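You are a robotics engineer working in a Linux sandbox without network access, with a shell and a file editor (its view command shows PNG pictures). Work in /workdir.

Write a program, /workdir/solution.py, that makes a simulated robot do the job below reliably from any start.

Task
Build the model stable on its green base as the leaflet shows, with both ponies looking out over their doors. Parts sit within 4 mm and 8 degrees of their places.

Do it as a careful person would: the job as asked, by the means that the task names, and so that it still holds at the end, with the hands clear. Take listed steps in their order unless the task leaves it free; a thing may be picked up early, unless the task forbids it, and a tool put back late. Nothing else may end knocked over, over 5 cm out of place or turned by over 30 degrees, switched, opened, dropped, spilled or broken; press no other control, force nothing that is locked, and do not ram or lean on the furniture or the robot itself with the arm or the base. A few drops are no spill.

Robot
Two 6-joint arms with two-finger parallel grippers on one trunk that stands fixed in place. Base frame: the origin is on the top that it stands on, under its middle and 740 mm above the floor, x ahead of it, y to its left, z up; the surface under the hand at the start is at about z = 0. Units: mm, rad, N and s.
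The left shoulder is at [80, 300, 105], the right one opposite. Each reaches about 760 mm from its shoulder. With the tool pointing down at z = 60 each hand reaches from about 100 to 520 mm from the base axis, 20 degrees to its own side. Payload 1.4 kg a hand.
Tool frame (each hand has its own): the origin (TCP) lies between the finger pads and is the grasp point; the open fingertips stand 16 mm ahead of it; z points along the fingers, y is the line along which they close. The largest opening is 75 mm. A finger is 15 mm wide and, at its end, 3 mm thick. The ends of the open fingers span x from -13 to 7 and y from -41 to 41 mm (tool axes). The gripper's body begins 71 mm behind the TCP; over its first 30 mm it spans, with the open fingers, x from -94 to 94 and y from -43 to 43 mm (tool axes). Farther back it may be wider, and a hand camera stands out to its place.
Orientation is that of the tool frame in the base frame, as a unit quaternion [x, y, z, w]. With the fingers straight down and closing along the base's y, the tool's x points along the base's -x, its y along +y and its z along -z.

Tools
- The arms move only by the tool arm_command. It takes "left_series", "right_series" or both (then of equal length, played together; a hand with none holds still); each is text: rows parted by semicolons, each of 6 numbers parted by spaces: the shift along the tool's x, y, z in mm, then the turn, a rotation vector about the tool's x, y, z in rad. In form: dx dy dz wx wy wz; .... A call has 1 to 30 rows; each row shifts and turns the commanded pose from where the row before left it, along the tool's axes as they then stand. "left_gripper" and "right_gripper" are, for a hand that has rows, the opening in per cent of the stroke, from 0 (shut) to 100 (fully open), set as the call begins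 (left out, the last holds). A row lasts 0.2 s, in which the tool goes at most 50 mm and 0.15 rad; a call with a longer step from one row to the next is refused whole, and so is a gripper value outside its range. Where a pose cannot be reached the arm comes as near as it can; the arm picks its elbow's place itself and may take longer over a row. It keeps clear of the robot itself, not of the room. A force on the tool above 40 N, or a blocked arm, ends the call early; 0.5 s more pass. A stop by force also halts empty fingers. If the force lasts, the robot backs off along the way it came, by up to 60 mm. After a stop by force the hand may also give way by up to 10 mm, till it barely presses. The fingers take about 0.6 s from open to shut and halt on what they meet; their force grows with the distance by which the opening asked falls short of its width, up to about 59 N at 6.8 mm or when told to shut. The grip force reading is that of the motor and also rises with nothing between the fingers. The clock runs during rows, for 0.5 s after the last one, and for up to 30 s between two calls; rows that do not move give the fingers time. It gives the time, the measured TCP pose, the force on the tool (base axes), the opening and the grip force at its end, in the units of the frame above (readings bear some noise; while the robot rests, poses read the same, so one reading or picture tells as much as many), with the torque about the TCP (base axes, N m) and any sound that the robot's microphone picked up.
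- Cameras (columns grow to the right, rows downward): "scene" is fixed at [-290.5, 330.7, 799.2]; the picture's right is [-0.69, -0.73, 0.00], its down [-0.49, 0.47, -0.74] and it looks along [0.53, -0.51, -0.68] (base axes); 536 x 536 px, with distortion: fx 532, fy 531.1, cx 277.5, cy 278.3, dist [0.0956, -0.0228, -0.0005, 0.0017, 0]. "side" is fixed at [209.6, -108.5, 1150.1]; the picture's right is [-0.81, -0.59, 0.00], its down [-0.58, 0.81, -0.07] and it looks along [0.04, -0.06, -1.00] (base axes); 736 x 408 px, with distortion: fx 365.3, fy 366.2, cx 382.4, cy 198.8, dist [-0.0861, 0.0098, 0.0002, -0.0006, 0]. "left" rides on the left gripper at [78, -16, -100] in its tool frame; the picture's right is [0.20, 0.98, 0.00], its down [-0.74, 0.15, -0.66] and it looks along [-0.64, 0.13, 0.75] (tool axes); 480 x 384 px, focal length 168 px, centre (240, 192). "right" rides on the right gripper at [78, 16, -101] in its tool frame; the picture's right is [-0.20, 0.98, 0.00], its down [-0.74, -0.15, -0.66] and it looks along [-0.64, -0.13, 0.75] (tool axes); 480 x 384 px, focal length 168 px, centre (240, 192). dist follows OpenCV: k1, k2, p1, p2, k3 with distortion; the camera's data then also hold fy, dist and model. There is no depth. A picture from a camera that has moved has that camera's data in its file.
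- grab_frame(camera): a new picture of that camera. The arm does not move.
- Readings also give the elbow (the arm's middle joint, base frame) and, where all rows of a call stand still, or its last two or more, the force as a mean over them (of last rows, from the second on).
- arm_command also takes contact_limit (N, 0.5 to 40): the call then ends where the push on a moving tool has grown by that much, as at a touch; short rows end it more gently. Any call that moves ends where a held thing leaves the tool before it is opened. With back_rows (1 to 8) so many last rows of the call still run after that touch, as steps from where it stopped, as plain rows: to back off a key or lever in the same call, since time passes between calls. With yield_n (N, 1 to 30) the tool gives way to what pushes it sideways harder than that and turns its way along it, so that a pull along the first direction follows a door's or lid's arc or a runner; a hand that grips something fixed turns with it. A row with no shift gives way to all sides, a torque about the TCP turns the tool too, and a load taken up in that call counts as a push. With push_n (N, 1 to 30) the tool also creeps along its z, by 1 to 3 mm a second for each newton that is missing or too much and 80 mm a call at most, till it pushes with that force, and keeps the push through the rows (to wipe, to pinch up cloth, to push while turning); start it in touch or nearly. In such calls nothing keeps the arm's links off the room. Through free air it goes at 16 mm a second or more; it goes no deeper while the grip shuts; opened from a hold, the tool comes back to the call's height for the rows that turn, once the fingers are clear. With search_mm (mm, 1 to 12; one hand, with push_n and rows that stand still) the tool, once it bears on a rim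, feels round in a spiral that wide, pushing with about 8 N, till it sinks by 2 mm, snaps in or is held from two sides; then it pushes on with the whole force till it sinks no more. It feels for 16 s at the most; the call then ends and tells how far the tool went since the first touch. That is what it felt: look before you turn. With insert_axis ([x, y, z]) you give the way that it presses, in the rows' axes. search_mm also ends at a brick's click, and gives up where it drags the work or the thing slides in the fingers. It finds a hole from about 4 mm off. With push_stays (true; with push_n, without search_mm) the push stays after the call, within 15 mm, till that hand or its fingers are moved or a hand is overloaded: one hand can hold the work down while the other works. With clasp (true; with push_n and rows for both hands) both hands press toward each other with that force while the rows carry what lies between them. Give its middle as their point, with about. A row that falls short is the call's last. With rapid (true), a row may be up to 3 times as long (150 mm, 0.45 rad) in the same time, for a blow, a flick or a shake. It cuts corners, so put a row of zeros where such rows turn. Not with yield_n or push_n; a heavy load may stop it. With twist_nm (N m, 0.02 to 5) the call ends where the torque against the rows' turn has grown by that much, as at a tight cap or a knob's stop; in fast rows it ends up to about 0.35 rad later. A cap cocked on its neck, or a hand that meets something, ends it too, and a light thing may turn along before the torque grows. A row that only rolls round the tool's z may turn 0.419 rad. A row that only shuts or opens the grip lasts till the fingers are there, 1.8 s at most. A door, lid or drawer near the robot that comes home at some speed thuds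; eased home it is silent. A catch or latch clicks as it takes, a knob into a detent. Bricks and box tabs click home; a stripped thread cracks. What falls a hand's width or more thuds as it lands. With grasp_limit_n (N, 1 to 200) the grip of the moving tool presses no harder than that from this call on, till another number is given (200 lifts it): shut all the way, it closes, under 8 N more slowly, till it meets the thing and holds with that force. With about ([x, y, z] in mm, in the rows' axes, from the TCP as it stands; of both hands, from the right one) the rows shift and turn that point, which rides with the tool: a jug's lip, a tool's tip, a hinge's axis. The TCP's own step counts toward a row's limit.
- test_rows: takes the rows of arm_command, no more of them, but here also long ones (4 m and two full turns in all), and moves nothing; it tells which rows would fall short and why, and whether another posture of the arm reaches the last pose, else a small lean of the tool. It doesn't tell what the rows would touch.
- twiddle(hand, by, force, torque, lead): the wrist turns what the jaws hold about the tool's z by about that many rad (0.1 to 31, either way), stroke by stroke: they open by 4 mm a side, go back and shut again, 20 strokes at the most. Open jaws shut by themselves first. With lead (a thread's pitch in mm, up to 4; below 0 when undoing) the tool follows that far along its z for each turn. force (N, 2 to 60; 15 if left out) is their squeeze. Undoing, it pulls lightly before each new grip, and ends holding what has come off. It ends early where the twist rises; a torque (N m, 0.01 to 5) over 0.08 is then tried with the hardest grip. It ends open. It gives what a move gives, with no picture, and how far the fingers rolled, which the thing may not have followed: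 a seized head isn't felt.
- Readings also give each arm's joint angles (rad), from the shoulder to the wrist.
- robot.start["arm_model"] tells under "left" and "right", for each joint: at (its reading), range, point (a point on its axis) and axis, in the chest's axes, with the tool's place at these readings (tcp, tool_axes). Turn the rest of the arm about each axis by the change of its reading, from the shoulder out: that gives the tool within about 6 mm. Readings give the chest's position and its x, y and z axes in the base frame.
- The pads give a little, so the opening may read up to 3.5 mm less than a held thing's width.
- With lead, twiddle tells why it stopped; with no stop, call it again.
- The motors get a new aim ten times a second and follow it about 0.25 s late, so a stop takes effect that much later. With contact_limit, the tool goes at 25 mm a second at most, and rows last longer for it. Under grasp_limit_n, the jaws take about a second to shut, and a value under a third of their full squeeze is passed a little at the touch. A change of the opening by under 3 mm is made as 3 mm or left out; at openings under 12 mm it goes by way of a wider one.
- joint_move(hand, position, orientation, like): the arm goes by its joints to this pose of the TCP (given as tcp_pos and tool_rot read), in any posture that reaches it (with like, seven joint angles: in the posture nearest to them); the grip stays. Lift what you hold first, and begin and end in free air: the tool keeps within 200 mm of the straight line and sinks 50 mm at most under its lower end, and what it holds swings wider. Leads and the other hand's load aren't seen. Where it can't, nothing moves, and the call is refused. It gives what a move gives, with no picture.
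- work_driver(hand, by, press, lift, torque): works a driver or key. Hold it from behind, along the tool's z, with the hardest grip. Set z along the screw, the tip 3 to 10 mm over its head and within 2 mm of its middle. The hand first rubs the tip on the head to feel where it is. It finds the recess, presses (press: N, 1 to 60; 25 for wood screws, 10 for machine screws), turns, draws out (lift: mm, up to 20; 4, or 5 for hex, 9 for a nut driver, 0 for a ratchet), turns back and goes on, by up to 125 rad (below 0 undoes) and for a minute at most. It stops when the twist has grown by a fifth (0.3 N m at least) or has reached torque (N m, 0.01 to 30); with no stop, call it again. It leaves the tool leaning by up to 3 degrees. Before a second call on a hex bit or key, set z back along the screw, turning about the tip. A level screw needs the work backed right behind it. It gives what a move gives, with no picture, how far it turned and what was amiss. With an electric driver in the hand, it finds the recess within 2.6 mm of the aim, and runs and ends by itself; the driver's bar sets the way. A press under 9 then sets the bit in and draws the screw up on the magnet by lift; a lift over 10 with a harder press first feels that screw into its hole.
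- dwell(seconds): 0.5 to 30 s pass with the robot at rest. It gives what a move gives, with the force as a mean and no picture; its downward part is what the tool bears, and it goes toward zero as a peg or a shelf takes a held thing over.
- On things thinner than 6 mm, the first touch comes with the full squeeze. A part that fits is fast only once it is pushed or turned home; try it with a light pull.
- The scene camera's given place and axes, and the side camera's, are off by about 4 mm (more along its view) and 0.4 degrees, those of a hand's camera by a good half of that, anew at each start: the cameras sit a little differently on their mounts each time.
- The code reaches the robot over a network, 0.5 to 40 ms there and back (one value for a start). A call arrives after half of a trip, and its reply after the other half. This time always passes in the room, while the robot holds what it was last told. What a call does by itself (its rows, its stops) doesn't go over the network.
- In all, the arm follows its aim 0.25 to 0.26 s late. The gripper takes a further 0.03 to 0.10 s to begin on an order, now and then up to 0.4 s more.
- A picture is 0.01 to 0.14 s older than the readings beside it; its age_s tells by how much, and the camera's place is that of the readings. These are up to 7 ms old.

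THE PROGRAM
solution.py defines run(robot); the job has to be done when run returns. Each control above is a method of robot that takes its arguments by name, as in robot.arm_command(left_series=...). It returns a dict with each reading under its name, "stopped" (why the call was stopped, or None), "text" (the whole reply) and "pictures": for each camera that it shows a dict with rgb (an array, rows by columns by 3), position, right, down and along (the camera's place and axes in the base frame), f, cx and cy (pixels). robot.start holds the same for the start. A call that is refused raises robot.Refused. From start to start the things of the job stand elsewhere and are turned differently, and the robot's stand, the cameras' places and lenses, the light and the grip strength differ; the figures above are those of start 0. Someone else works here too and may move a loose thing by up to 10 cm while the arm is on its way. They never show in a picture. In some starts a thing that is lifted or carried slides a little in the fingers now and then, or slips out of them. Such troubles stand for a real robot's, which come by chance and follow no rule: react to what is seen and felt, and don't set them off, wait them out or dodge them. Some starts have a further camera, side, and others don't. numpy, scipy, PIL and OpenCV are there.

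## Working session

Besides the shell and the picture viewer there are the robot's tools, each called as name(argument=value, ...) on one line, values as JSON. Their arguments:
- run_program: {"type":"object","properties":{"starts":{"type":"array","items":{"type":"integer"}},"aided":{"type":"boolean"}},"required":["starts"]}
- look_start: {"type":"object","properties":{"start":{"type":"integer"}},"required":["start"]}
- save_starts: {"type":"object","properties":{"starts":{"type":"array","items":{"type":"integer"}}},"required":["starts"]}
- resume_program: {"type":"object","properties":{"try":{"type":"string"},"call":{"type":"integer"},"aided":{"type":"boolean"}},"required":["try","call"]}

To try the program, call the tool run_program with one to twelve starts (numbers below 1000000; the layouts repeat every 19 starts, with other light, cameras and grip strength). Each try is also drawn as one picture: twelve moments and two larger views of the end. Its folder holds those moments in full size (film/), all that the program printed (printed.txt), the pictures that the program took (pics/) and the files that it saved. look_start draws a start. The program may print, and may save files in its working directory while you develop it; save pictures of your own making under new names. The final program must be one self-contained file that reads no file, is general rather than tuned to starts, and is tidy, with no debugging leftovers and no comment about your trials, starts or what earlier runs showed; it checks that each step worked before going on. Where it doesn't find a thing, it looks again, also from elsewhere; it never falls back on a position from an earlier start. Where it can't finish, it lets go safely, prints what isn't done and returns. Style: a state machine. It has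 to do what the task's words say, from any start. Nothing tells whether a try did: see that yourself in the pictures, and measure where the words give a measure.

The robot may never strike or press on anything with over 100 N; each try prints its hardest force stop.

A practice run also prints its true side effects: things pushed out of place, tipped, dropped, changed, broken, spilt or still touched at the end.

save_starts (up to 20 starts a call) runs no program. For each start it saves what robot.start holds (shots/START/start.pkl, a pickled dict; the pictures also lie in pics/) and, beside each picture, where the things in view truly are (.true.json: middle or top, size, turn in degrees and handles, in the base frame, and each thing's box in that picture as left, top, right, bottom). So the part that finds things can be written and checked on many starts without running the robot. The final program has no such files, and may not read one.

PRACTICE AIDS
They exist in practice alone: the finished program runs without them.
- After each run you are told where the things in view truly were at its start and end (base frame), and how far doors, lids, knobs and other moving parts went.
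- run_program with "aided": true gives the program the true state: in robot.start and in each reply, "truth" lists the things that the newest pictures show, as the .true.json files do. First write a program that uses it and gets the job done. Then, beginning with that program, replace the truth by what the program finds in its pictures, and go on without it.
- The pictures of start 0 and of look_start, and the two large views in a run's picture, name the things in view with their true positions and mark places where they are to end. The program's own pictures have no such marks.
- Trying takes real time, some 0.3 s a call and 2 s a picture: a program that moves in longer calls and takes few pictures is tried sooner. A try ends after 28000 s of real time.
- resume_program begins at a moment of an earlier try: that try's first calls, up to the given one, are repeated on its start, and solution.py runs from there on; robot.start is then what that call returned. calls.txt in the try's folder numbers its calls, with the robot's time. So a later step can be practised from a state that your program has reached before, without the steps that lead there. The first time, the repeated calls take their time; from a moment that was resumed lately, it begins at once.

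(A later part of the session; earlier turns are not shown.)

```bash
cd /workdir; ls; wc -l src/*; cat dev/fake.py; cat tmp/allfake.sh
```

```text
build.py
dev
pics
r
runs
shots
solution.py
src
start0
tmp
   170 src/10_math.py
   225 src/20_shapes.py
   394 src/30_vision.py
   157 src/35_finding.py
   189 src/40_space.py
   124 src/45_parts.py
   188 src/50_arm.py
   252 src/60_room.py
   230 src/70_plan.py
   318 src/80_handling.py
   161 src/90_job.py
  2408 total
# kinematic smoke test: perfect sight, joints with a dead band, no contact
import sys,os
os.environ.setdefault('OPENBLAS_NUM_THREADS','1')
sys.path.insert(0,'/workdir/dev')
import h,lib,json,collections
from h import *
from off import fake
L=json.load(open('/workdir/tmp/layouts.json'))
class Refused(Exception): pass
class Fake:
    Refused=Refused
    def __init__(s,n):
        s.start={k:v for k,v in pickle.load(open('/workdir/shots/%d/start.pkl'%n,'rb')).items() if k!='pictures'}
        s.r=dict(s.start,stopped=None,text='');s.q={a:read_angles(s.r,a) for a in SIDES};s.T={a:read_pose(s.r,a) for a in SIDES};s.rng=np.random.default_rng(n);s.rows=0;s.pics=0;s.worst=[]
    def arm_command(s,**k):
        for a in SIDES:
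            if a+'_series' not in k: continue
            op=s.r[a+'_opening'];text='';A=s.job.room.arms[a=='right'];mv=s.job.move
            if a+'_gripper' in k: op=k[a+'_gripper']*.75 or (s.width-1)
            sp=s.job.room.space(A,A.held,*([mv.thing] if mv and (A.shut or not A.held and a+'_gripper' in k) else []));hand=A.balls(False)
            for row in k[a+'_series'].split(';'):
                d=np.array(row.split(),float);assert norm(d[:3])<=50 and norm(d[3:])<=.15;s.rows+=1
                s.T[a]=s.T[a]@twist(d);q=solve(SHOULDERS[a],s.T[a])
                if q is None: text='out of reach';continue
                band=.007+.002*s.rng.normal(size=6);e=q-s.q[a];s.q[a]=np.where(abs(e)>band,q-np.sign(e)*band,s.q[a])
                g=sp.arm_gaps(A.tool,s.q[a],hand);nf=2*len(FINGER_BALLS)
                if g[nf:].min()<0 or (g[:nf].min()<(0 if op>s.width+1 else -4) and s.width not in (57.6,7.6)): b=(g.argmin(),len(g));s.job.room.note('TOUCH',float(g[:nf].min()),float(g[nf:].min()),b)
            s.r=fake(s.r,a,s.q[a],op);T=forward(SHOULDERS[a],s.q[a]);s.r[a+'_tcp_pos']=T[:3,3];s.r[a+'_tool_rot']=Rotation.from_matrix(T[:3,:3]).as_quat();s.r['text']=text
        return s.r
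    width=0
_m=Insertion.measure
def measure(s,label):
    m=np.array(_m(s,label))
    if label in('push','righted'): m[[0,1,3]]=0
    return m
Insertion.measure=measure
def go(n,verbose=False):
    rb=Fake(n);log=[]
    Room.note=lambda s,*a:log.append('%d %s'%(getattr(s,'calls',0),' '.join(map(fmt,a))))
    def shoot(R,arm,*a): rb.pics+=1;return Shot(arm,None,R.reply)
    def observe(R,shot): shot.fitted=True;shot.support={t:(100,100) for t in R.things}
    def find(R,t,shots): t.local=flat(*np.array(L[str(n)][t.name])*[1,1,DEG]);R.lost.discard(t);return True
    Room.shoot,Room.observe,Room.find=shoot,observe,find;h.dump=Room.track=Room.tell_head_from_tail=lambda *a:0
    if not hasattr(lib,'_take'): lib._take=lib.take
    def take(arm,thing,grip,*a): rb.width=grip.width;return lib._take(arm,thing,grip,*a)
    lib.take=take
    for name,f in getattr(h,'FAKE',{}).items(): setattr(lib,name,f)
    job=rb.job=Job(rb);state=job.survey;t0=time.time()
    try:
        while state:
            state=job.step(state)
            if job.troubles and len(job.troubles)==1: job.room.robot=None;pickle.dump(job,open('/workdir/tmp/fakejob%d.pkl'%n,'wb'));job.room.robot=rb
            if len(job.troubles)>2: break
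    except Exception:
        import traceback;log.append('CRASH '+' '.join(traceback.format_exc()[-330:].replace('^','').replace('~','').split()))
    open('/workdir/tmp/fake%d.txt'%n,'w').write('\n'.join(log))
    bad=[l for l in log if any(w in l for w in ('CRASH','TOUCH','STOP','TROUBLE','ASIDE'))]
    print(n,'placed',placed(job),'calls',job.room.calls,'pics',rb.pics,'rows',rb.rows,'retries',sum('RETRY' in l for l in log),'%.0fs'%(time.time()-t0),len(bad),bad[:2],bad[-1] if len(bad)>2 else '',flush=True)
if __name__=='__main__':
    for n in ([n for n in range(19) if n!=15] if sys.argv[1]=='all' else map(int,sys.argv[1].split(','))): go(n)
cd /workdir
(./r dev/fake.py 0,2,18,1,3,4,5,6,7 > tmp/fa.txt & ./r dev/fake.py 9,11,8,10,12,13,14,16,17 > tmp/fb.txt; wait); cat tmp/fa.txt tmp/fb.txt | grep -v "is built" | grep -v " 0 \[\]" | cut -c1-200
for n in 0 1 2 3 4 5 6 7 8 9 10 11 12 13 14 16 17 18; do echo $n $(grep "=====" tmp/fake$n.txt | awk '{if ($0~/False/ || $NF>5 || $3=="vane") printf "%s%s:%.0f ", substr($3,1,2), ($0~/False/?"*":""), $NF}'); done
```

```bash
cd /workdir; cat src/80_handling.py
```

```text
# ---------------------------------------------------------------- looking for things

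def survey(room):
    """Looks over the table with both hands' cameras and seeks what is lost."""
    shots = []
    for arm in room.arms:
        if arm.tool.world[2, 3] < 150 and not room.known():
            reach, bearing = norm((arm.tool.world[:3, 3] - arm.tool.shoulder)[:2]), arm.posture[0] * SIDES[arm.side] / DEG
            arm.slide(arm.station(reach, 180, 15, bearing), arm.station(200, 185, 9, bearing), step=20)
            arm.grip(30)
        room.use(arm)
        jitter = room.estimate.random.uniform(-12, 12) * bool(room.known())
        for reach, height, tilt, bearings in ((200, 185, 9, (-45, -5, 35, 72)), (220, 268, 28, (-40, 10, 60))):
            for bearing in bearings:
                with contextlib.suppress(NoWay):
                    arm.travel(arm.station(reach, height, tilt, bearing + jitter))
                    shots.append(room.shoot(arm))
        arm.park()
    for thing in room.loose * 2:
        if thing in room.lost and room.find(thing, shots) and thing in (room.panel_rack, room.roof, room.leaflet):
            for shot in shots:
                room.observe(shot)
    for shot in shots:
        room.observe(shot)
    room.read(room.reply)


def inspect(room, thing, arm=None):
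    """Has a close look at a thing. If it is not where it was thought to be, seeks it, also from elsewhere."""
    arm, whole, shots = room.use(arm or room.nearest_arm(thing)), thing.chain()[-1], []
    for viewpoint in itertools.islice(arm.viewpoints(apply(thing.world, thing.shape.corners.mean(0))), 3):
        arm.travel(viewpoint)
        shots.append(shot := room.shoot(arm, thing, 3))
        room.refit(shot, whole, 12 * room.ON_TABLE)
        room.note("inspect", thing, *shot.outline(thing), *shot.outline(*room.family(whole)))
        if thing in room.ponies:
            room.tell_head_from_tail(thing, shots)
        for part in room.family(whole) * (whole is not room.base):
            expected, found = shot.outline(part)
            if any(part.kind.leans) and found < 0.7 * expected - 4:
                room.refit(shot, part, (0.5, 0.5, 0, *part.kind.leans, 0.005))
        if shot.share(*room.family(whole)) > 0.45 and not shot.belies(thing):
            return
    room.note("SEEK", whole)
    room.lost.add(whole)
    if not room.find(whole, shots):
        raise Trouble(f"the {whole.name} is not where it was")


# ---------------------------------------------------------------- handling parts

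def take(arm, thing, grip):
    """Goes to a thing with open fingers, looking as it goes, and shuts them on it. Tells its pose in the hand."""
    room, kind = arm.room, thing.kind
    arm.withdraw()
    arm.grip(grip.width + 2 * kind.room)
    entry = Planner(room, thing, 1).way_in(arm, grip, thing.world, kind.room)
    if entry is None:
        raise Trouble(f"there is no way to the {thing.name}")
    back = entry[:3, 3] - (thing.world @ grip.pose)[:3, 3]
    arm.travel(entry)
    shot = arm.look(thing, 1.5)
    for part in (1, 0.5, 0, 0, 0, 0):
        if shot.belies(*room.family(thing.chain()[-1])):
            raise Trouble(f"the {thing.name} is not where it was")
        arm.slide(pose(p=part * back) @ thing.world @ grip.pose, step=8)
        shot = arm.look(thing, 0.3)
        miss = untwist(inverse(arm.tool.world) @ thing.world @ grip.pose)
        room.note("take", thing, inverse(thing.world @ grip.pose) @ pose(p=-part * back) @ arm.tool.world, *shot.outline(thing), *shot.outline(*room.family(thing.chain()[-1])))
        if not part and norm(miss[:3]) < 3:
            break
    if norm(miss[:3]) > 5:
        raise Trouble(f"the fingers do not get to the {thing.name}")
    arm.grip(0, grasp_limit_n=kind.force)
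    arm.send([arm.command] * 3)
    room.note("opening %.1f" % arm.opening)
    if abs(arm.opening - grip.width + 1) > 3:
        raise Trouble(f"the fingers missed the {thing.name}")
    return twist(miss * (1, 0, 1, 0, 1, 0)) @ inverse(grip.pose)


def pick_up(move):
    """Takes a thing and draws it out of its seat, upright so that it does not jam there."""
    arm, thing, room, seat = move.arm, move.thing, move.arm.room, move.thing.seat
    in_hand = take(arm, thing, move.grip)
    low, leans = upright(thing.world) @ inverse(in_hand), lean(thing.world) > 2 * DEG
    room.estimate.put(thing, arm.tool, in_hand, (1, 0.4, 1, 0.015, 0.02, 0.015), own_axes=False)
    arm.held, arm.held_width, thing.seat = thing, move.grip.width, None
    arm.slide(*[low] * int(leans), shift(z=10 + (seat.depth if seat else 0)) @ low, step=5, free=False)
    shot = arm.look(seat and seat.parent, 1.5)
    room.note("in hand", thing, thing.local @ move.grip.pose, *shot.outline(thing), "opening %.1f" % arm.opening)
    if seat and shot.belies(*room.family(seat.parent)):
        arm.slide(low, step=5, free=False)
        room.refit(room.shoot(arm), seat.parent.chain()[-1], 12 * room.ON_TABLE)
        if apart(thing.world, seat.world)[0] < 4:
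            let_go(arm, thing, seat)
        raise Trouble(f"the {seat.parent.name} comes up with the {thing.name}")


def slide_base(move):
    """Drags the base over the table, pulling the farther the more it lags."""
    arm, base, goal, room = move.arm, move.thing, move.seat.world, move.arm.room
    take(arm, base, move.grip)
    aim = arm.tool.world
    for _ in range(3):
        held, start, aim = inverse(arm.tool.world) @ base.world, aim, goal @ inverse(base.world) @ aim
        arm.slide(aim, start=start, step=6, free=False)
        room.stand(base, arm.tool.world @ held, 4)
        arm.look(base)
        room.note("drag", base, inverse(goal) @ base.world)
        distance, angle = apart(base.world, goal)
        if distance < 5 and angle < 2 * DEG:
            break
    arm.release()
    arm.withdraw()
    arm.look(base, 3)


def let_go(arm, thing, seat):
    """Opens the fingers, which leaves the thing in its seat."""
    arm.release()
    if seat.parent is None:
        arm.room.stand(thing, thing.world, 2)
    else:
        thing.seat = seat
        arm.room.estimate.put(thing, seat.parent, seat.local, np.zeros(6))
    arm.withdraw()


def swivel(move):
    """Turns the vane in its hole."""
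    arm, vane = move.arm, move.thing
    hand = shift(z=2) @ inverse(take(arm, vane, move.grip))
    arm.slide(*(T @ hand for T in line(vane.world, move.seat.world, 15, 0.2)), free=False)
    let_go(arm, vane, move.seat)


def sits_well(arm, thing):
    """Looks whether a thing sits in its seat, with any posts upright beside it. Unless the first picture shows
    that, it looks from elsewhere; so it does with a panel, which the hand's camera sees edge on."""
    room, seat, doubt = arm.room, thing.seat, False
    leans, posts = np.multiply(thing.kind.leans, not room.in_place(thing)), list(map(room.occupant, seat.between))
    elsewhere = itertools.islice(arm.viewpoints(apply(seat.world, thing.shape.corners.mean(0))), 2)
    for viewpoint in itertools.chain([None] * (not posts), elsewhere):
        if viewpoint is not None:
            with contextlib.suppress(NoWay):
                arm.travel(viewpoint)
        room.settle()
        room.estimate.put(thing, seat.parent, seat.local, (1, 1, 1, 0.02, 0.02, 0.02))
        shot = room.shoot(arm, thing, 1)
        room.observe(shot)
        room.track(shot, thing, np.diag([1, 1, 3 + thing.kind.drop / 3, *leans, 0]))
        room.refit(shot, thing, (2, 2, 3, 0.05, 0.05, 0.05))
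        room.note("left", thing, inverse(seat.world) @ thing.world, *shot.outline(thing), *(shot.outline(post) for post in posts))
        distance, angle = apart(seat.world, thing.world)
        if distance > 3 or angle > 6 * DEG + norm(leans) or any(map(shot.belies, [thing, *posts])):
            doubt = True
        elif shot.fitted and shot.outline(thing)[1] > 6:
            room.settle()
            return True
    return not doubt


class Insertion:
    """Sets the held thing into a seat. It is tipped so that one corner dips in first; that corner is brought to
    the seat's corner, and from there the rest of the foot follows."""
    HOVER, PUSH, ATTEMPTS = 5.0, 0.6, 6

    def __init__(self, move):
        self.arm, self.room, self.thing, self.seat, self.turn = move.arm, move.arm.room, move.thing, move.seat, move.turn
        self.foot, self.signs = self.thing.kind.foot, np.array(move.corner)
        self.corner, self.square = np.r_[self.signs * self.foot.half, 0], self.signs.all()
        self.inset, self.dip = self.foot.inset, self.foot.dip
        self.posts, self.offset = list(map(self.room.occupant, self.seat.between)), np.eye(4)

    @property
    def rim(self):
        """The thing's pose when its foot is level with the rim, or with the tops of the posts."""
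        return self.seat.world @ shift(z=self.seat.depth) @ self.offset @ rot_z(self.turn)

    def hand(self, inset, height, tipped=1.0):
        """The tool's pose with the low corner that far inside its place and that high over the rim."""
        return self.rim @ self.foot.tipped(self.signs, inset, height, tipped) @ inverse(self.thing.local)

    def miss(self):
        """How far the low corner is inside its place along x and y, how high it is, and how far the other end is off
        to the side."""
        relative, inward = inverse(self.rim) @ self.thing.world, np.where(self.signs, -self.foot.sense * self.signs, 1)
        x, y, z = (apply(relative, self.corner) - self.corner) * np.r_[inward, 1]
        return x, y, z, apply(relative, -self.corner)[1] + self.corner[1]

    def heights(self):
        """How high each corner of the foot is over the rim."""
        return apply(inverse(self.rim) @ self.thing.world, [(*self.foot.half * signs, 0) for signs in self.foot.corners])[:, 2]

    def measure(self, touching=True):
        if touching and (self.posts or self.thing is self.room.roof):
            self.room.sway()
        self.arm.look(self.seat.parent, 0.5)
        if self.posts and not touching:
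            tops = span(*(apply(post.world, POST_HEIGHT * UP) for post in self.posts))
            self.offset = inverse(self.seat.world @ shift(z=self.seat.depth)) @ tops
        return self.miss()

    def check_hold(self):
        """Looks whether the thing has slid in the fingers, and whether its seat is still there."""
        room, parent = self.room, self.seat.parent
        room.settle()
        for post in self.posts:
            room.estimate.loosen(post, (0, 0, 0, 0.008, 0.008, 0))
        if parent is room.roof:
            room.estimate.loosen(room.roof, (1, 1, 0.5, 0.005, 0.005, 0.005))
        shot = room.shoot(self.arm, parent, 2)
        room.refit(shot, self.thing, (4, 0.2, 4, 0.005, 0.08, 0.005), own_axes=False)
        room.note("hold", self.thing.local, *shot.outline(self.thing), *shot.outline(*room.family(parent)))
        if shot.belies(*room.family(parent)):
            raise Trouble(f"the {parent.name} is not where it was")

    def aim(self):
        """Brings the low corner over its way in."""
        for _ in range(5):
            self.arm.slide(self.hand(self.inset, self.HOVER), step=4)
            x, y, z, aside = self.measure(touching=False)
            x, y = (x, y) - self.inset * abs(self.signs)
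            if self.square:
                good = max(abs(x), abs(y)) < 2
            else:
                good = max(abs(x) / 1.5, abs(y), abs(aside) / 2) < 0.8 or not self.seat.depth
            if good and abs(z - self.HOVER) < 2.5:
                break

    def enter(self):
        """Tries to get the foot in and tells whether it is."""
        self.arm.slide(self.hand(self.inset, -self.dip), step=3, free=False)
        self.measure()
        return self.cap() if self.foot.sense < 0 else self.nestle() if self.square else self.thread()

    def nestle(self):
        """Pushes the low corner into the hole's corner, and rights the thing there while it goes down."""
        def cornered(height, tipped=1.0):
            force = self.rim[:3, :2] @ self.signs * self.PUSH
            return self.arm.pressing(self.hand(0, height, tipped), apply(self.rim, self.corner), force)

        self.arm.slide(self.hand(0, -self.dip), last := cornered(-self.dip), step=2, free=False)
        x, y, z, _ = self.measure()
        if min(x, y) < -3:
            self.dip += 1.2
            return False
        if z > 0.5:
            return False
        deep = min(self.seat.depth + 2.5, 10)
        self.arm.slide(cornered(-min(self.dip + 4, deep)), cornered(-deep, 0), step=3, start=last, free=False)
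        x, y, _, aside = self.measure()
        if self.seat.depth > 6:
            return self.heights().max() < -4
        middle = self.heights().mean()
        return middle < -1.2 and max(abs(x), abs(y), abs(aside)) < 0.8 - 0.6 * middle

    def thread(self):
        """Brings a panel's high end over its own way in, which takes the low corner a little past its place, and
        goes straight down. An end that misses its groove would wedge the posts apart."""
        past, deep, tipped = (-1.3, 18, 1) if self.posts else (-0.5, 12, 0.3)
        for _ in range(4):
            self.arm.slide(self.hand(past, -7), step=2)
            x, _, z, aside = self.measure()
            if z > -2:
                return False
            if max(abs(x - past), abs(aside)) < 1.2:
                break
        self.arm.slide(self.hand(past, -deep, tipped), step=3, free=False)
        x, _, _, aside = self.measure()
        return self.heights().max() < -4 and (not self.posts or x > -3.3 and abs(aside) < 2.8)

    def cap(self):
        """Draws the roof's low corner against its post, so that the far sides are clear of theirs, and levels it."""
        self.arm.slide(self.hand(-2.5, -self.dip - 1), step=2, free=False)
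        if self.measure()[2] > -1:
            self.inset += 1.5
            return False
        for _ in range(3):
            self.arm.slide(self.hand(-2, -self.seat.depth - 2.5, 0), step=3, free=False)
            self.measure()
            if self.heights().max() < -2.3:
                return True
        return False

    def lower(self):
        """Takes the thing down to where it is let go, easing it where it sticks. Tells whether it got there."""
        self.offset, bottom = np.eye(4), -self.seat.depth + (self.thing.kind.drop if self.posts else 0) - 1
        for height in [*np.arange(-40, bottom + 5, -35), bottom]:
            for _ in range(3):
                self.arm.slide(self.hand(0, height, 0), step=5, free=False)
                z = self.measure()[2]
                if z < height + 5:
                    break
                self.room.note("STICKS")
                self.arm.slide(self.hand(0, z + 3, 0), step=4, free=False)
            else:
                return False
        return True

    def lift(self):
        height = max(-self.heights().min(), 0) + self.HOVER + 2
        self.arm.slide(shift(z=height) @ self.arm.tool.world, step=4, free=False)

    def run(self):
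        self.room.note("signs", self.signs)
        heights = self.HOVER + np.array([5, 1] if self.posts else [15, 10, 5, 1])
        starts = [self.hand(self.inset, height) for height in heights]
        self.arm.travel(next((T for T in starts if solve(self.arm.tool.shoulder, T, 0.01) is not None), starts[-1]))
        for _ in range(self.ATTEMPTS):
            self.check_hold()
            self.aim()
            if (not self.seat.depth or self.enter()) and self.lower():
                return let_go(self.arm, self.thing, self.seat)
            self.room.note("RETRY")
            self.lift()
        raise Trouble(f"the {self.thing.name} does not go in")
```

```bash
cd /workdir; cat src/90_job.py; cat dev/h.py
```

```text
# ---------------------------------------------------------------- the job

class Job:
    """The state machine. Each state is a method that does one step and returns the next state, or None at the end."""
    PATIENCE = 8

    def __init__(self, robot):
        self.room = Room(robot)
        self.goal = self.thing = self.move = None
        self.arranged, self.troubles, self.moves, self.setbacks = False, [], 0, 0

    def run(self):
        state = self.survey
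        while state:
            state = self.step(state)

    def step(self, state):
        try:
            return state()
        except Trouble as trouble:
            self.room.note("TROUBLE", trouble)
            self.troubles.append(str(trouble))
            if state == self.give_up:
                return self.report
            return self.recover if len(self.troubles) < self.PATIENCE else self.give_up

    @property
    def carrier(self):
        return next((arm for arm in self.room.arms if arm.held), None)

    def survey(self):
        """Finds all that is lost."""
        room = self.room
        survey(room)
        needed = room.lost - {room.leaflet}
        if needed:
            raise Trouble("not found: " + ", ".join(sorted(thing.name for thing in needed)))
        return self.onward()

    def onward(self):
        if not self.arranged:
            return self.arrange
        return self.place if self.carrier else self.choose

    def arrange(self):
        """Slides the base to where there is room to build on it."""
        inspect(self.room, self.room.base)
        self.move = base_move(self.room) if len(self.troubles) < 4 else None
        if self.move:
            self.room.use(self.move.arm)
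            slide_base(self.move)
        self.arranged = True
        return self.choose

    def choose(self):
        """Takes up the next place and its part."""
        seat, self.thing = next_goal(self.room) or (None, None)
        if seat is not self.goal:
            self.goal, self.troubles, self.moves = seat, [], 0
        if seat is None:
            return self.finish
        self.moves += 1
        if self.moves > 2 * self.PATIENCE:
            raise Trouble(f"the {self.thing.name} gets no nearer to its place")
        return self.prepare if self.thing is self.room.roof and self.moves < 4 else self.plan

    def prepare(self):
        """Turns the vane, if need be, so that it can be taken once the roof is on."""
        self.move = None
        inspect(self.room, self.room.vane)
        self.move = early_swivel(self.room)
        return self.turn if self.move else self.plan

    def plan(self):
        self.move = None
        inspect(self.room, self.thing)
        moves = (Planner(self.room, self.thing, boldness).next_move(self.goal) for boldness in (0, 0.35, 0.7))
        self.move = move = next(filter(None, moves), None)
        if move is None:
            raise Trouble(f"no hand can bring the {self.thing.name} to its place")
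        self.room.note("=====", self.thing, self.goal.local[:2, 3], move.arm.side, move.seat is self.goal, inverse(move.grip.pose), move.cost)
        return self.turn if move.dragged else self.pick

    def turn(self):
        self.room.note("===== swivel False", self.move.cost)
        self.room.use(self.move.arm)
        swivel(self.move)
        return self.check

    def pick(self):
        self.room.use(self.move.arm)
        self.setbacks = 0
        pick_up(self.move)
        return self.place

    def place(self):
        """Sets the part in. If it keeps failing with this hold, sets it aside to be taken anew."""
        arm, planner = self.room.use(self.carrier), Planner(self.room, self.thing, 1)
        move = planner.onward(arm, [self.move.seat] * (self.setbacks < 2))
        move = move or planner.onward(arm, planner.resting_places(self.goal))
        if move is None:
            raise Trouble(f"there is no place for the {self.thing.name}")
        self.room.note("ASIDE" if move.seat is not self.move.seat else "set")
        self.move = move
        Insertion(move).run()
        return self.check

    def check(self):
        """Makes sure that the part sits in its seat; if it does not, it is to be taken again from where it is."""
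        arm, thing, seat = self.move.arm, self.move.thing, self.move.seat
        if seat.parent is not None and not sits_well(arm, thing):
            thing.seat = Seat(thing.kind, seat.parent, thing.local, seat.depth, seat.between)
            raise Trouble(f"the {thing.name} does not sit well")
        return self.choose

    def recover(self):
        """Frees the hands from whatever they touch and looks again."""
        room, move = self.room, self.move
        if move:
            move.thing.failures.append(move)
        self.setbacks += 1
        for arm in room.arms:
            if arm.held and arm.opening < EMPTY:
                room.lose(arm.held)
                arm.held = None
            if arm.shut and not arm.held:
                arm.release()
            arm.withdraw()
        if room.lost - {room.leaflet}:
            return self.survey
        if self.carrier and move.seat.parent:
            inspect(room, move.seat.parent, self.carrier)
        return self.onward()

    def give_up(self):
        """Sets down what is held and clears the hands."""
        room, arm = self.room, self.carrier
        if arm and arm.opening > EMPTY:
            arm.withdraw()
            planner = Planner(room, arm.held, 1)
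            move = planner.onward(arm, planner.resting_places(self.goal))
            with contextlib.suppress(Trouble):
                if move:
                    Insertion(move).run()
        for arm in room.arms:
            if arm.shut:
                arm.release()
        return self.finish

    def finish(self):
        with contextlib.suppress(Trouble):
            self.room.use(None)
        return self.report

    def report(self):
        missing = [seat.kind.name for step in self.room.steps for seat in self.room.vacant(step)]
        print(f"Not in place: {', '.join(missing)} ({self.troubles[-1]})." if missing else "The stable is built.")


def run(robot):
    Job(robot).run()
# development harness: logging, checkpoints
import sys,os,pickle,time,glob
sys.path.insert(0,'/workdir/dev');sys.path.insert(0,'/workdir/tmp')
from lib import *
import lib
np.set_printoptions(precision=1,suppress=True,linewidth=170)
def d6(T): return untwist(T)*[1,1,1,1/DEG,1/DEG,1/DEG]
def xyh(T): return np.r_[T[:2,3],heading(T)/DEG]
def fmt(a):
    if isinstance(a,Frame): return a.name
    if isinstance(a,np.ndarray) and a.shape==(4,4): return '['+' '.join('%.1f'%v for v in d6(a))+']'
    if isinstance(a,np.ndarray): return '['+' '.join('%.1f'%v for v in a.ravel())+']'
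    if isinstance(a,float): return '%.2f'%a
    return str(a)
def note(self,*a):
    with open('log.txt','a') as f: f.write('%d %s\n'%(getattr(self,'calls',0),' '.join(map(fmt,a))))
Room.note=note
_call=Room.call
def call(self,control,**a):
    r=_call(self,control,**a);self.calls=getattr(self,'calls',0)+1
    if r.get('stopped') or 'out of reach' in r.get('text',''): self.note('STOP',r['stopped'],' '.join(l for l in r['text'].split('\n') if not l.startswith(('left_','right_','time','chest')))[:250])
    t=r.get('text','')
    if control=='grab_frame' and r.get('truth'):
        with open('truth.pkl','ab') as f: pickle.dump((self.calls,r['truth']),f)
    for l in t.split('\n'):
        if 'sound' in l.lower() or 'heard' in l.lower(): self.note('SOUND',l[:150])
    return r
Room.call=call
def dump(R,name,*more):
    rb=R.robot;R.robot=None;pickle.dump((R,)+more,open(name,'wb'));R.robot=rb
_shoot=Room.shoot
def shoot(R,arm,*a):
    shot=_shoot(R,arm,*a);os.makedirs('st',exist_ok=True);dump(R,'st/%04d.pkl'%R.calls,shot.arm,shot.view.rgb.astype('u1'),shot.view.focal,shot.view.centre,shot.subject)
    return shot
Room.shoot=shoot
def look(self,*a):
    R=self.room;shot=R.shoot(self,*a);R.observe(shot)
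    if not shot.fitted: R.note('UNFITTED')
    return shot
Arm.look=look
_measure=Insertion.measure
@functools.cache
def _label(code,line):
    import linecache
    first=next(n for n in range(code.co_firstlineno,line+1) if 'self.measure(' in linecache.getline(code.co_filename,n))
    return dict(aim='hover',enter='dip',lower='lower').get(code.co_name,'push' if first==line else 'righted')
def measure(self,**k):
    m=_measure(self,**k);f=sys._getframe(1)
    self.room.note(_label(f.f_code,f.f_lineno),np.array(m),untwist(inverse(self.rim)@self.thing.world)[3:]/DEG,'top %.1f'%self.heights().max());return m
Insertion.measure=measure
def refresh(R):
    vars(R).setdefault('unseen',set(R.lost))
    kinds={k.name:k for k in [BASE,POST,WALL,DIVIDER,DOOR,ROOF,TROUGH,*PONIES,VANE,LEAFLET,POST_RACK,PANEL_RACK]}
    for t in R.things: t.kind=kinds[t.kind.name];t.shape=t.kind.shape;vars(t).setdefault('failures',[])
    for a in R.arms: vars(a).setdefault('shut',bool(a.held))
    for s in R.rack_seats+[t.seat for t in R.things if t.seat]: s.kind=kinds[s.kind.name]
    for old,new in zip(sum(R.steps,[]),sum(stable_seats(R.base,R.roof),[])):
        between=old.between;vars(old).update(vars(new));old.between=between
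    R.vane=next(t for t in R.things if t.kind is VANE)
    R.table.shape=TABLE_SHAPE;R.trunk.shape=TRUNK_SHAPE
    for a in R.arms:
        for f,sh in zip(a.fingers,FINGER_SHAPES): f.shape=sh
        for L in (a.limbs,a.parked_limbs):
            for f,sh in zip(L,LIMBS.values()): f.shape=sh
    return R
TABLE_SHAPE=Shape().box((-100, -1500, -20), (700, 1500, 0), "table").done();TRUNK_SHAPE=trunk_shape();FINGER_SHAPES=[finger_shape(1),finger_shape(-1)]
def drive(robot,resume=None,until=None):
    """runs the job with a checkpoint before each state; resume=(run dir, call)"""
    if robot.start['time']>0:
        resume=[f for f in glob.glob('/workdir/runs/*_start%s/ck*_%.1f.pkl'%(os.getcwd().split('start')[-1],robot.start['time'])) if os.getcwd() not in f]
        R,job,name=pickle.load(open(sorted(resume)[-1],'rb'));R.robot=robot;refresh(R);state=getattr(job,name)
        for k,v in dict(arranged=True,moves=0,troubles=[],setbacks=0,thing=job.move and job.move.thing).items(): vars(job).setdefault(k,v)
    else: job=Job(robot);state=job.survey
    def hook(state):
        R=job.room;dump(R,'ck%d_%.1f.pkl'%(getattr(R,'calls',0),R.reply['time']),job,state.__name__);R.note('>',state.__name__)
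        if until and until(job,state.__name__): raise SystemExit
    job.hook=hook
    try:
        while state:
            del job.hook;hook(state);job.hook=None
            state=job.step(state) if hasattr(job,'step') else state()
    except SystemExit: pass
    except Exception:
        import traceback;job.room.note('CRASH',traceback.format_exc()[-700:])
    return job
def placed(job): return sum(job.room.base in t.chain()[1:] for t in job.room.things)
```

```bash
cd /workdir; cat src/60_room.py
```

```text
# ---------------------------------------------------------------- the room

class Shot:
    """A picture with the readings of its moment, and the loose thing that it is about, if any."""

    def __init__(self, arm, view, reply, subject=None):
        self.arm, self.view, self.reply, self.subject = arm, view, reply, subject
        self.support, self.fitted = {}, False

    def outline(self, *things):
        """How many points of these things' outlines should show, and how many of them do."""
        return np.sum([(0, 0)] + [self.support.get(thing, (0, 0)) for thing in things], 0)

    def share(self, *things):
        expected, found = self.outline(*things)
        return self.fitted * found / (expected + 5)

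    def belies(self, *things):
        """Whether it shows that these things are not where they are thought to be."""
        expected, found = self.outline(*things)
        return found < 0.35 * expected - 2

    def evidence(self):
        return colour_evidence(self.view)


class Room:
    """The robot, the kit and what is known of where they are."""
    ON_TABLE = np.array([1, 1, 0, 0, 0, 0.012])
    SLIDE = np.array([3, 0, 3, 0, 0.05, 0])
    SIGHT = 650.0

    def __init__(self, robot):
        self.robot, self.reply, self.estimate = robot, robot.start, Estimate()
        self.arms = [Arm(self, side, robot.start) for side in SIDES]
        self.table = Frame("table", None, np.eye(4), Shape().box((-100, -1500, -20), (700, 1500, 0), "table").done())
        self.trunk = Frame("trunk", None, np.eye(4), trunk_shape())
        self.base, self.leaflet, self.roof, self.trough = map(Thing, (BASE, LEAFLET, ROOF, TROUGH))
        self.post_rack, self.panel_rack, *self.ponies = map(Thing, (POST_RACK, PANEL_RACK, *PONIES))
        depth = RACK_TOP - RACK_FLOOR
        self.rack_seats = [Seat(POST, self.post_rack, shift(x, 0, RACK_FLOOR), depth) for x in POST_HOLES]
        self.rack_seats += [Seat(VANE, self.post_rack, flat(VANE_HOLE, 0, np.pi / 2, RACK_FLOOR), depth)]
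        self.rack_seats += [Seat(kind, self.panel_rack, shift(0, y, RACK_FLOOR), depth)
                            for kind, y in zip([WALL] * 4 + [DIVIDER] + [DOOR] * 2, PANEL_SLOTS)]
        self.loose = [self.base, self.panel_rack, self.roof, self.post_rack, self.leaflet, self.trough, *self.ponies]
        self.things = self.loose + [Thing(seat.kind, seat) for seat in self.rack_seats]
        self.vane = next(thing for thing in self.things if thing.kind is VANE)
        self.steps = stable_seats(self.base, self.roof)
        for thing in self.things:
            self.estimate.add(thing, np.zeros(6) if thing in self.loose else (0.4, 0.4, 0, 0.005, 0.001, 0.005))
        self.lost, self.unseen = set(self.loose), set(self.loose)

    def call(self, control, **arguments):
        try:
            reply = getattr(self.robot, control)(**arguments)
        except self.robot.Refused as refusal:
            raise Trouble(f"the robot refused a call ({refusal})") from None
        if control != "grab_frame":
            self.reply = reply
            self.read(reply)
        return reply

    def read(self, reply):
        for arm in self.arms:
            arm.read(reply)

    def known(self):
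        return [thing for thing in self.things if self.lost.isdisjoint(thing.chain())]

    def family(self, thing):
        """A thing with all that stands on it."""
        return [other for other in self.things if thing in other.chain()]

    def stand(self, thing, world, doubt):
        """Takes a thing to stand on the table below this pose, give or take so many mm."""
        self.estimate.put(thing, None, flat(*world[:2, 3], heading(world)), doubt * self.ON_TABLE)

    def occupant(self, seat):
        return next((thing for thing in self.things if thing.seat is seat), None)

    def vacant(self, seats):
        return [seat for seat in seats if self.occupant(seat) is None]

    def in_place(self, thing):
        return any(thing.seat in step for step in self.steps)

    def lose(self, thing):
        """Takes a thing to be somewhere on the table."""
        self.stand(thing, thing.world, 0)
        self.lost.add(thing)
        self.unseen.add(thing)
        if thing not in self.loose:
            self.loose.append(thing)

    def sway(self):
        """The posts stand loosely in their sockets: at a touch they give way, and the panels with them."""
        for part in filter(self.in_place, self.things):
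            if part.kind is POST:
                self.estimate.loosen(part, (0, 0, 0, 0.015, 0.015, 0))
            elif part.seat.between:
                self.estimate.loosen(part, (0.3, 0.15, 0, 0.01, 0, 0.005))

    def settle(self):
        """Left alone, the parts stand upright in their places."""
        for part in filter(self.in_place, self.things):
            if part is not self.roof:
                self.estimate.put(part, part.seat.parent, part.seat.local, (0.3, 0.3, 0.1, 0.004, 0.004, 0.01))

    def use(self, arm):
        """Gets the other arm out of this one's way."""
        for other in self.arms:
            if other is not arm:
                other.park()
        return arm

    def nearest_arm(self, frame):
        return min(self.arms, key=lambda arm: norm(arm.tool.shoulder - frame.world[:3, 3]))

    def robot_parts(self, arm):
        """What of the robot may be in this arm's way or sight."""
        return [self.trunk] + [limb for other in self.arms if other is not arm for limb in other.limbs]

    def space(self, arm, *without, alone=False, table=True):
        """What an arm has to keep clear of; if alone, with the other arm parked."""
        frames = [self.trunk] + [thing for thing in self.things if self.unseen.isdisjoint(thing.chain()) and thing not in without]
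        solids = [(frame.world @ T, half) for frame in frames for T, half in frame.shape.solids]
        for other in self.arms:
            if arm and other is not arm:
                solids += [(limb.world @ T, half + (35 if alone else 10))
                           for limb in (other.parked_limbs if alone else other.limbs) for T, half in limb.shape.solids]
        return Space(solids + [TABLE_SOLID] * table)

    def shoot(self, arm, subject=None, doubt=0.0):
        """Takes a picture; its subject may have been nudged by so many mm since the last one."""
        if subject:
            subject = subject.chain()[-1]
            self.estimate.loosen(subject, doubt * self.ON_TABLE)
        shot = Shot(arm, View(self.call("grab_frame", camera=arm.side)["pictures"][arm.side]), self.reply, subject)
        if arm.held:
            self.track(shot, arm.held, adjoint(inverse(arm.held.local)) * self.SLIDE)
        return shot

    def track(self, shot, thing, root):
        """Follows a thing that may have slid or sunk far; the columns of root are its likely twists in its own frame."""
        back, root = inverse(shot.arm.camera.world), root[:, root.any(0)]
        others = [(other.shape, back @ other.world) for other in self.known() + shot.arm.fingers + [self.table]
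                  if other is not thing]
        change, gain = match_outline(shot.view, thing.shape, back @ thing.world, others, root, self.estimate.random)
        if gain > 0.07:
            self.note("TRACK", thing, gain, twist(change))
            thing.local = thing.local @ twist(change)
            self.estimate.widen(thing, 0.5 * adjoint(thing.local) @ root)

    def observe(self, shot):
        """Fits all that is known to a picture, leaving out what does not agree with it."""
        arm = shot.arm
        self.read(shot.reply)
        near = [thing for thing in self.known() if apart(thing.world, arm.camera.world)[0] < self.SIGHT]
        others, before = [self.table, arm.limbs[-1]] + self.robot_parts(arm), self.estimate.remember()
        if shot.subject in (self.base, self.post_rack, self.panel_rack):
            others += [thing for thing in near if thing.chain()[-1] not in (shot.subject, arm.tool)]
            near = [thing for thing in near if thing not in others]
        shot.support = support = self.estimate.observe(shot.view, arm.camera, near + arm.fingers, others)
        expected, found = shot.outline(*near)
        misfits = [thing for thing in near if support[thing][1] < 0.45 * support[thing][0]]
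        shot.fitted = found > 0.4 * expected + np.sqrt(2 * expected)
        if not shot.fitted:
            self.estimate.recall(before)
        elif shot.outline(*misfits)[1] > 5:
            self.estimate.recall(before)
            self.estimate.observe(shot.view, arm.camera, [thing for thing in near if thing not in misfits] + arm.fingers,
                                  others + misfits)

    def refit(self, shot, thing, spread, own_axes=True):
        """Fits a picture both as if a thing had stayed and as if it had shifted, and keeps what it bears out."""
        before, family = self.estimate.remember(), self.family(thing)
        self.observe(shot)
        stayed, after, result = shot.share(*family), self.estimate.remember(), (shot.support, shot.fitted)
        self.estimate.recall(before)
        self.estimate.loosen(thing, spread, own_axes)
        self.observe(shot)
        self.note("refit", thing, stayed, shot.share(*family))
        if shot.share(*family) < stayed + 0.08:
            self.estimate.recall(after)
            shot.support, shot.fitted = result

    def searches(self, thing, shots):
        """A search for a lost thing, with all that stands on it, in each picture."""
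        random, searches = self.estimate.random, {}
        looks = Looks([(member.shape, inverse(thing.world) @ member.world) for member in self.family(thing)],
                      shots[0].view, random)
        for shot in shots:
            self.read(shot.reply)
            arm, back = shot.arm, inverse(shot.arm.camera.world)
            known = self.known() + arm.fingers + [arm.limbs[-1]] + self.robot_parts(arm)
            unexplained = over_table(shot.view, arm.camera.world)
            unexplained &= ~covered(shot.view, [(frame.shape, back @ frame.world) for frame in known])
            searches[shot] = Search(shot.view, arm.camera.world, shot.evidence * unexplained, looks, random)
        return searches

    def try_place(self, thing, place, searches):
        """Fits a thing to its best pictures from a first guess. Tells how well they bear it out, and what is then known."""
        before, outline, colour = self.estimate.remember(), np.zeros(2), 0.0
        self.stand(thing, flat(*place), 10)
        scores = {shot: search.scores(place[None])[0] for shot, search in searches.items()}
        for shot in sorted(scores, key=scores.get, reverse=True)[:3]:
            if scores[shot] > 0.1 * max(scores.values()):
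                self.observe(shot)
                outline += shot.outline(*self.family(thing))
        for shot, search in searches.items():
            self.read(shot.reply)
            colour += search.score(self.family(thing), shot.arm.camera.world)
        place, after = np.array([*thing.world[:2, 3], heading(thing.world)]), self.estimate.remember()
        merit = np.clip(outline[1] / (outline[0] + 10) - 0.25, 0, 0.2 if thing in self.ponies else 1) * colour
        self.estimate.recall(before)
        return merit, place, after

    def find(self, thing, shots):
        """Seeks a lost thing in these pictures by its colours, and takes the place at which its outline fits best."""
        searches = self.searches(thing, shots)
        guesses = np.vstack([best_places([search], search.guesses(2000), 3) for search in searches.values()])[:, 1:]
        turned_round = searches[shots[0]].looks.turned_round
        guesses = np.vstack([guesses, turned_round(guesses)])
        if thing is self.leaflet:
            guesses = guesses[np.cos(guesses[:, 2]) > 0.5]
        places = best_places(list(searches.values()), guesses, 6)
        places = places[places[:, 0] > 0.3 * places[:, 0].max(initial=0), 1:]
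        self.lost.remove(thing)
        trials = [self.try_place(thing, place, searches) for place in places[:4]]
        if trials:
            trials.append(self.try_place(thing, turned_round(max(trials, key=lambda trial: trial[0])[1]), searches))
        merit, _, memory = max(trials, key=lambda trial: trial[0], default=(0, None, None))
        if merit > 0:
            self.estimate.recall(memory)
            self.unseen.discard(thing)
        else:
            self.lost.add(thing)
        self.read(self.reply)
        return merit > 0

    def tell_head_from_tail(self, pony, shots):
        """Turns a pony round if these pictures show it that way."""
        place = np.array([*pony.world[:2, 3], heading(pony.world)])
        self.lost.add(pony)
        searches = self.searches(pony, shots)
        self.lost.remove(pony)
        kept, turned = (self.try_place(pony, place + (0, 0, turn), searches) for turn in (0, np.pi))
        self.note("head", pony, float(kept[0]), float(turned[0]))
        if turned[0] > kept[0]:
            self.estimate.recall(turned[2])
        self.observe(shots[-1])
```

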